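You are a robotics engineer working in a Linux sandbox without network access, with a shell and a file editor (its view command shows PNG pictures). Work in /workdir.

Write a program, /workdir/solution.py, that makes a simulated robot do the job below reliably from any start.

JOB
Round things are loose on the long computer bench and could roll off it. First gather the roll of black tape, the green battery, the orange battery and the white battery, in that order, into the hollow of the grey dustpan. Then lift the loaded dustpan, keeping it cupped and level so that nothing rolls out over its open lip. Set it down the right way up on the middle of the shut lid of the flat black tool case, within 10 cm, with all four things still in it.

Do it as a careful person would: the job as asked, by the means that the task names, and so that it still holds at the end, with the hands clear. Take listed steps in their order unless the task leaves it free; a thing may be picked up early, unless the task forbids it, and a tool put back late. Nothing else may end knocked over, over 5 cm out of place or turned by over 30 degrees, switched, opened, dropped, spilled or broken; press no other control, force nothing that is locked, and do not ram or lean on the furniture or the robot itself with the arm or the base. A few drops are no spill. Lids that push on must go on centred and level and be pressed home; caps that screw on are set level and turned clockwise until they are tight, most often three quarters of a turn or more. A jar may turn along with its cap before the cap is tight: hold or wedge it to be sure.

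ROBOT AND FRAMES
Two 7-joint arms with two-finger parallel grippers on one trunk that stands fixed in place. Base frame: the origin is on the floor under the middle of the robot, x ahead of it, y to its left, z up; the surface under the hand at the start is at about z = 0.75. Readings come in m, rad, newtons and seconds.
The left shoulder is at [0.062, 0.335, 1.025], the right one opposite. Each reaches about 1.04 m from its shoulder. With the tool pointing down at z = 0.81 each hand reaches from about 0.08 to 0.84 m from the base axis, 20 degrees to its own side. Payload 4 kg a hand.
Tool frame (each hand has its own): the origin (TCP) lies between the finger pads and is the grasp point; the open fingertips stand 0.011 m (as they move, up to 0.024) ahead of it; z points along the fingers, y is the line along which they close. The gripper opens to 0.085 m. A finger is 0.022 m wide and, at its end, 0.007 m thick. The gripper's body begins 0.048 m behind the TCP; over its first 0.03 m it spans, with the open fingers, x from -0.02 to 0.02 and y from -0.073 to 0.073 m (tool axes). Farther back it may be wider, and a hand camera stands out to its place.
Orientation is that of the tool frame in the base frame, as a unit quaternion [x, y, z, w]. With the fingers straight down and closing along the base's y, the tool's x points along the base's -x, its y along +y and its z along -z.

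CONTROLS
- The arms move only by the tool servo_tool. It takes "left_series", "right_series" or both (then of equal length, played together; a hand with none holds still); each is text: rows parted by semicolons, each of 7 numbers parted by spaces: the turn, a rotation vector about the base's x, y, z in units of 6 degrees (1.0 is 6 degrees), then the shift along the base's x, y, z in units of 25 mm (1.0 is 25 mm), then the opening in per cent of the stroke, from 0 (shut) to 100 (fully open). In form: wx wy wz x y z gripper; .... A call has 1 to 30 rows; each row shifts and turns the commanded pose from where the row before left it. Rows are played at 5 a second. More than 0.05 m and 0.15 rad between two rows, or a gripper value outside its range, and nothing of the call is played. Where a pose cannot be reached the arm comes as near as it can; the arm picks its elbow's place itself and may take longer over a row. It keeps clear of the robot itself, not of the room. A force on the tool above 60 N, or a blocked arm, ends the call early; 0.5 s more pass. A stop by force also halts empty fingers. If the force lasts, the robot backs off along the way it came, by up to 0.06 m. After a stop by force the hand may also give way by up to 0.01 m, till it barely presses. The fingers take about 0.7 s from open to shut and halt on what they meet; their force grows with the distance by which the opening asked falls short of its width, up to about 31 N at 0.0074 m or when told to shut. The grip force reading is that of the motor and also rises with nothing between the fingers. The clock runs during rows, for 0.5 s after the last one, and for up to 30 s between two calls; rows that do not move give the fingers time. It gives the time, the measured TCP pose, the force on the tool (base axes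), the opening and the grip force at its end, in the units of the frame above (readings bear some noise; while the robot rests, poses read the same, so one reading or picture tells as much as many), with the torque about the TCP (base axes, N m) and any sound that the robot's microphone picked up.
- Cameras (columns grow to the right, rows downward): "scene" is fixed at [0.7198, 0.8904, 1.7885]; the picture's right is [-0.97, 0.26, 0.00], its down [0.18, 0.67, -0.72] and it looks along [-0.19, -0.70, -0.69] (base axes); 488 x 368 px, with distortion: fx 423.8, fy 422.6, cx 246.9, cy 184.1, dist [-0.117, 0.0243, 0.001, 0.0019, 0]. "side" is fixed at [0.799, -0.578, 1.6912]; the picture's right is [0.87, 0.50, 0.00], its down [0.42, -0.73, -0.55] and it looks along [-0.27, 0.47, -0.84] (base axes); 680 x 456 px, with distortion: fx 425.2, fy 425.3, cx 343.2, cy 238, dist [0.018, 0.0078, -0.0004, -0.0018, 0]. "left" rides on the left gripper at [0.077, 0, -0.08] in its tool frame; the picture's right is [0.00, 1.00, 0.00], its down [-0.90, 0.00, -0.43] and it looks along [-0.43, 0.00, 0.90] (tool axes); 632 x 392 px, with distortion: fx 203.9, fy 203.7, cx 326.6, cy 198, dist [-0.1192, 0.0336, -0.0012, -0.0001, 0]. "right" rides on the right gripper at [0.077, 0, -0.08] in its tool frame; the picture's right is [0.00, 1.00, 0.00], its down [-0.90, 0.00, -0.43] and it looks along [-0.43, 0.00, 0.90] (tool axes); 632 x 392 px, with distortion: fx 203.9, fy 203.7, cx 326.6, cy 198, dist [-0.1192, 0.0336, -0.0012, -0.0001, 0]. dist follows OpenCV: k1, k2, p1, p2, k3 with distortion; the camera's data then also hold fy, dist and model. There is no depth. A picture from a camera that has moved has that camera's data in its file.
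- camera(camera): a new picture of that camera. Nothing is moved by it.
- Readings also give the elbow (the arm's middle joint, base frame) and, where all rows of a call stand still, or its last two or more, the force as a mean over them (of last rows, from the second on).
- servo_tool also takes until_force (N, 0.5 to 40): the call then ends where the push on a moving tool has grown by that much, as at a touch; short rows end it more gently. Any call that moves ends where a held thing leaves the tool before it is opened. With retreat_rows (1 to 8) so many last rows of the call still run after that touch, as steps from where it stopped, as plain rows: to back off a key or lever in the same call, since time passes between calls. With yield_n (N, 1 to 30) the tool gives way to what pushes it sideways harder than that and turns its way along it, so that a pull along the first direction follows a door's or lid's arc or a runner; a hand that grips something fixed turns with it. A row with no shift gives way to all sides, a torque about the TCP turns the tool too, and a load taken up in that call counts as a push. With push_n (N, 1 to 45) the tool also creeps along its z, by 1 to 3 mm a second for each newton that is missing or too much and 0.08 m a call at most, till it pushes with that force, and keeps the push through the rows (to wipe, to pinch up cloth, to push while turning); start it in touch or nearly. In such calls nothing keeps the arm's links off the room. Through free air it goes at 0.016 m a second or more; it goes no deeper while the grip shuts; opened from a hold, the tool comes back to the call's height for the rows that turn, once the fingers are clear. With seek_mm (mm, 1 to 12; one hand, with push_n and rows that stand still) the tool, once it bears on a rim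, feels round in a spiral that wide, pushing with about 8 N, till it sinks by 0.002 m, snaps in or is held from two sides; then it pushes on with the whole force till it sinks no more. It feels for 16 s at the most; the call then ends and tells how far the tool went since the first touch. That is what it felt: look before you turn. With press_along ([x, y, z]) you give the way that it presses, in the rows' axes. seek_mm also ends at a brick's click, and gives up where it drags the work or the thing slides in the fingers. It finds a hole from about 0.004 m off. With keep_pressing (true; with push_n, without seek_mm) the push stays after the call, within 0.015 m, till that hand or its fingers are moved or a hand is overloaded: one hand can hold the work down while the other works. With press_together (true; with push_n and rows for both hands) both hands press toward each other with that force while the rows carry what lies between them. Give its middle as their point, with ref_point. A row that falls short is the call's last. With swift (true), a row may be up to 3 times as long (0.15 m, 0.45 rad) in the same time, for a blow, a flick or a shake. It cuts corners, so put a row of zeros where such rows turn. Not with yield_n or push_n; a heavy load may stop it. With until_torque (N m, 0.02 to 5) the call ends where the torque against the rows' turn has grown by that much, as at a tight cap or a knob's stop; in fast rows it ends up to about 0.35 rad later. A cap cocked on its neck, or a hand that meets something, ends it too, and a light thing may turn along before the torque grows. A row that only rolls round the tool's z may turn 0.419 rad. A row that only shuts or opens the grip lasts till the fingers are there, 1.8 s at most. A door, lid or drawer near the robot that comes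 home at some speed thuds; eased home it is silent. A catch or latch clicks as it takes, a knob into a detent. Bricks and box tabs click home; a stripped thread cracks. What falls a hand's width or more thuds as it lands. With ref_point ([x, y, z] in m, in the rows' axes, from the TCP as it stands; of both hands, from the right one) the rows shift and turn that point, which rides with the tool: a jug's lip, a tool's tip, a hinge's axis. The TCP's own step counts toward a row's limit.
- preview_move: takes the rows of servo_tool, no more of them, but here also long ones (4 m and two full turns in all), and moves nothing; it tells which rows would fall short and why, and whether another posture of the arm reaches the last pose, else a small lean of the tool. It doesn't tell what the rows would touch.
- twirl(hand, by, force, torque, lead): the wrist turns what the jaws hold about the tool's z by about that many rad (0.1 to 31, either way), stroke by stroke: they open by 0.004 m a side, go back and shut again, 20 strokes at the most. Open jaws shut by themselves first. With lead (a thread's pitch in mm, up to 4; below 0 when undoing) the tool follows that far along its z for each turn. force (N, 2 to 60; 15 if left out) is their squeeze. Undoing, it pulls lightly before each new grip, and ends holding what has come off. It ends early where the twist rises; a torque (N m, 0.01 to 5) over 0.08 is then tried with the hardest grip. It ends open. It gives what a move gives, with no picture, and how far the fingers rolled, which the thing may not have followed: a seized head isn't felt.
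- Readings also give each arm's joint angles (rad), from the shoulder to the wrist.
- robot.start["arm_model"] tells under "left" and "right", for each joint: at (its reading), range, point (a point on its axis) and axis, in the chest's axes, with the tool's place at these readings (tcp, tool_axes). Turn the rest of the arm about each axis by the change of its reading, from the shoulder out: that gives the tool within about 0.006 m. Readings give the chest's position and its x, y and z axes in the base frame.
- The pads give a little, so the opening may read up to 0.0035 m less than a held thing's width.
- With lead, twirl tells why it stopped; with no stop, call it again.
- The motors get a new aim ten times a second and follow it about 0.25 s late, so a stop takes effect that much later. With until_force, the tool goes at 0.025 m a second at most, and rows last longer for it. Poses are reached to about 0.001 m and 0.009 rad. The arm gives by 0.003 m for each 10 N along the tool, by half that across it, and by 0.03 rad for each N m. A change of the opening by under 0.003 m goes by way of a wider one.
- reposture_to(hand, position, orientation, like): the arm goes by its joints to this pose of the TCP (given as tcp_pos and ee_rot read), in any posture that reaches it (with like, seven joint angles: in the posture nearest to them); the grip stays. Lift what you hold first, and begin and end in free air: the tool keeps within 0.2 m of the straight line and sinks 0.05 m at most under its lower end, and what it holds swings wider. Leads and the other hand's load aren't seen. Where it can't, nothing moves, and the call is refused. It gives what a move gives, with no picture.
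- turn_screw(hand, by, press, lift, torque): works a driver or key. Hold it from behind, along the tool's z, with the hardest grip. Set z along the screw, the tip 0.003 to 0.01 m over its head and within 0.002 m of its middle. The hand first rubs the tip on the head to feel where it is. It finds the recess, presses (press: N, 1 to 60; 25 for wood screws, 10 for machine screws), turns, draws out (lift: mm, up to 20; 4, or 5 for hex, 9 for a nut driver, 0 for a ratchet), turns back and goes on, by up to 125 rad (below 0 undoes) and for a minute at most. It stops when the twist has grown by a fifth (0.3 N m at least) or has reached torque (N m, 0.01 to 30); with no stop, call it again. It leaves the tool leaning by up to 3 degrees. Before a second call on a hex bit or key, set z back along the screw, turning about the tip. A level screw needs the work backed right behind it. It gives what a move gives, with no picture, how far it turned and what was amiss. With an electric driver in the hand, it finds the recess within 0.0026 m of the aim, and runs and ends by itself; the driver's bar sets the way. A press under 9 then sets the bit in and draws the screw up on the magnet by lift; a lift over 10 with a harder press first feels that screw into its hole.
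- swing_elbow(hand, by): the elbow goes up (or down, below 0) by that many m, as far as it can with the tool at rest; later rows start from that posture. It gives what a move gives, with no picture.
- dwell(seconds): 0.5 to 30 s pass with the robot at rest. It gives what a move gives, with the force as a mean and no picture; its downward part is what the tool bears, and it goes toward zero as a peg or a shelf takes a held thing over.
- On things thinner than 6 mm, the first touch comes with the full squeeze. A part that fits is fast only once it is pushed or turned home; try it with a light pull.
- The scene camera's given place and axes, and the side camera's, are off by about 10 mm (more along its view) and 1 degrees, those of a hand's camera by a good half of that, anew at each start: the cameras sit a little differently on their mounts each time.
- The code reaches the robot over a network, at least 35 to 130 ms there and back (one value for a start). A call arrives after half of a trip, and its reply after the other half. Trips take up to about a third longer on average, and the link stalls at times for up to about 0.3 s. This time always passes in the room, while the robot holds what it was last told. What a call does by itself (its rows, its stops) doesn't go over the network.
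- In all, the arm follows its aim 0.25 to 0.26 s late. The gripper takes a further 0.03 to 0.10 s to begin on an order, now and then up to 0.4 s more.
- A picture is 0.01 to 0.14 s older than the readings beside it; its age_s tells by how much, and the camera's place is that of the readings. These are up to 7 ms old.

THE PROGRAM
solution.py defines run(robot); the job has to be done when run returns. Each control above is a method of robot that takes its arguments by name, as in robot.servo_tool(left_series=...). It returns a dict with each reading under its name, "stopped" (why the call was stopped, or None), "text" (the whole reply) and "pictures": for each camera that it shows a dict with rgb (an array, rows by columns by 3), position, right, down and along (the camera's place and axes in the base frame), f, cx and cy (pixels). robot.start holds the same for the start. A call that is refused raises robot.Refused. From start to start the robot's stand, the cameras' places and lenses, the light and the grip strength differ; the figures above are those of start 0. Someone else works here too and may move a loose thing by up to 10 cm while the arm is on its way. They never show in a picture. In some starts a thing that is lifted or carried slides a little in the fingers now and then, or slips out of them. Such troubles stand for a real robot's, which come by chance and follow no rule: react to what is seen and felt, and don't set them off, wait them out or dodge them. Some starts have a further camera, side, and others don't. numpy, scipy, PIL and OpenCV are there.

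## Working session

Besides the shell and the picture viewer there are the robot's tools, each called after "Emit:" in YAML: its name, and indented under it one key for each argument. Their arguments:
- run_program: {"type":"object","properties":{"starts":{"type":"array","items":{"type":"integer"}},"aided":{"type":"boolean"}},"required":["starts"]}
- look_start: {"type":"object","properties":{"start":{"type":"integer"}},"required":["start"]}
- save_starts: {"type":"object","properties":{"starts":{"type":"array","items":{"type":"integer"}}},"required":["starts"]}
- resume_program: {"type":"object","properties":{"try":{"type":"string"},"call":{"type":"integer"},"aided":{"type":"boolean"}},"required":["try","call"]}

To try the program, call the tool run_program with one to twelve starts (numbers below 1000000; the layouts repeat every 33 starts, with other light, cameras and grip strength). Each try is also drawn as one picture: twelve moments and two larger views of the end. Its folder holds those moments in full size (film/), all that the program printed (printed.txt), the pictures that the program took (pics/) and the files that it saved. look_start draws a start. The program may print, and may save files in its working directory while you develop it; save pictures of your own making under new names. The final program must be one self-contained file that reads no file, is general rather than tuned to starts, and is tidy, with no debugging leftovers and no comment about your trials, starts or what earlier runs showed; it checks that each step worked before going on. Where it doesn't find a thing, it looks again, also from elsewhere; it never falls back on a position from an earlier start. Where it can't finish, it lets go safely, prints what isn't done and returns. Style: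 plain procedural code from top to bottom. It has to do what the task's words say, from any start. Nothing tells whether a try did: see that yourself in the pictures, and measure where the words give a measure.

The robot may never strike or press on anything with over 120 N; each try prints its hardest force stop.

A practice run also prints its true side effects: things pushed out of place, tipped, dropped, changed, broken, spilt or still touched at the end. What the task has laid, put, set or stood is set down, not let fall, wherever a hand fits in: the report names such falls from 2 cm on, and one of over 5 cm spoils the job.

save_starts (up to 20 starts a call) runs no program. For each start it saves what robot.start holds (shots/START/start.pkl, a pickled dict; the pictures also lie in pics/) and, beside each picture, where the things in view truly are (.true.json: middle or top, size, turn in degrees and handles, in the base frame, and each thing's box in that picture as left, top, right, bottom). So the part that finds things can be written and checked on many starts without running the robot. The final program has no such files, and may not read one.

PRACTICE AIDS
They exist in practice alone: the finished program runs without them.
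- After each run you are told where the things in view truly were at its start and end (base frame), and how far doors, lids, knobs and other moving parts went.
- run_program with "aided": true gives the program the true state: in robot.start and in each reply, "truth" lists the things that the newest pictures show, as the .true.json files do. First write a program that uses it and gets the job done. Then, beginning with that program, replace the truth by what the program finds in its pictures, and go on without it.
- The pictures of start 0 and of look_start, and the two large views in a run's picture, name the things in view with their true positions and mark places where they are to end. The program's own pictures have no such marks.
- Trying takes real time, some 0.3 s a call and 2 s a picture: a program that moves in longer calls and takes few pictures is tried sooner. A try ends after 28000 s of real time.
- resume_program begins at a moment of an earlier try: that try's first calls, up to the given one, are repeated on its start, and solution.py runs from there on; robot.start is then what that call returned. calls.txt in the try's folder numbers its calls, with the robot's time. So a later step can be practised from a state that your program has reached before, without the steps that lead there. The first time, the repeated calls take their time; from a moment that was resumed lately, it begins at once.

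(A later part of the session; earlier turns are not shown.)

View /workdir/dev/a.png

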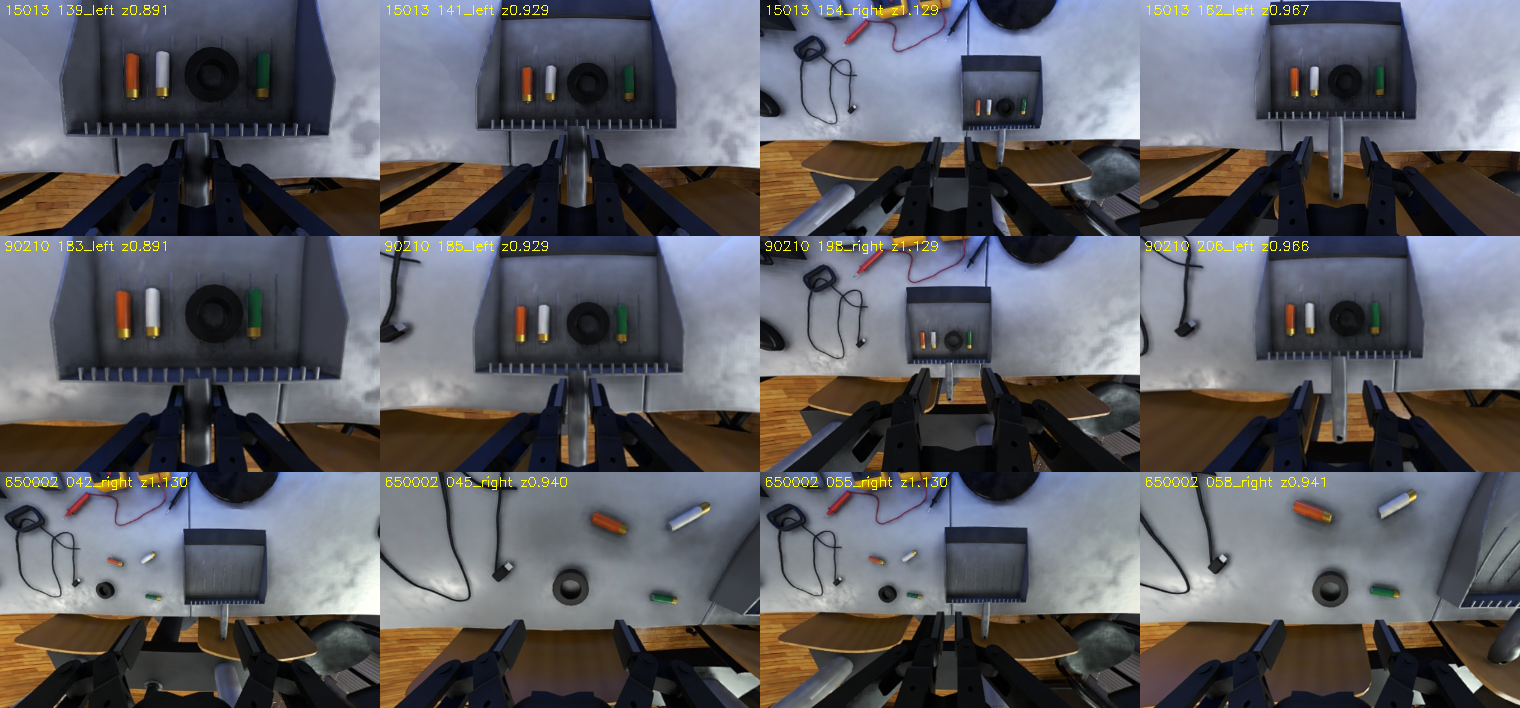

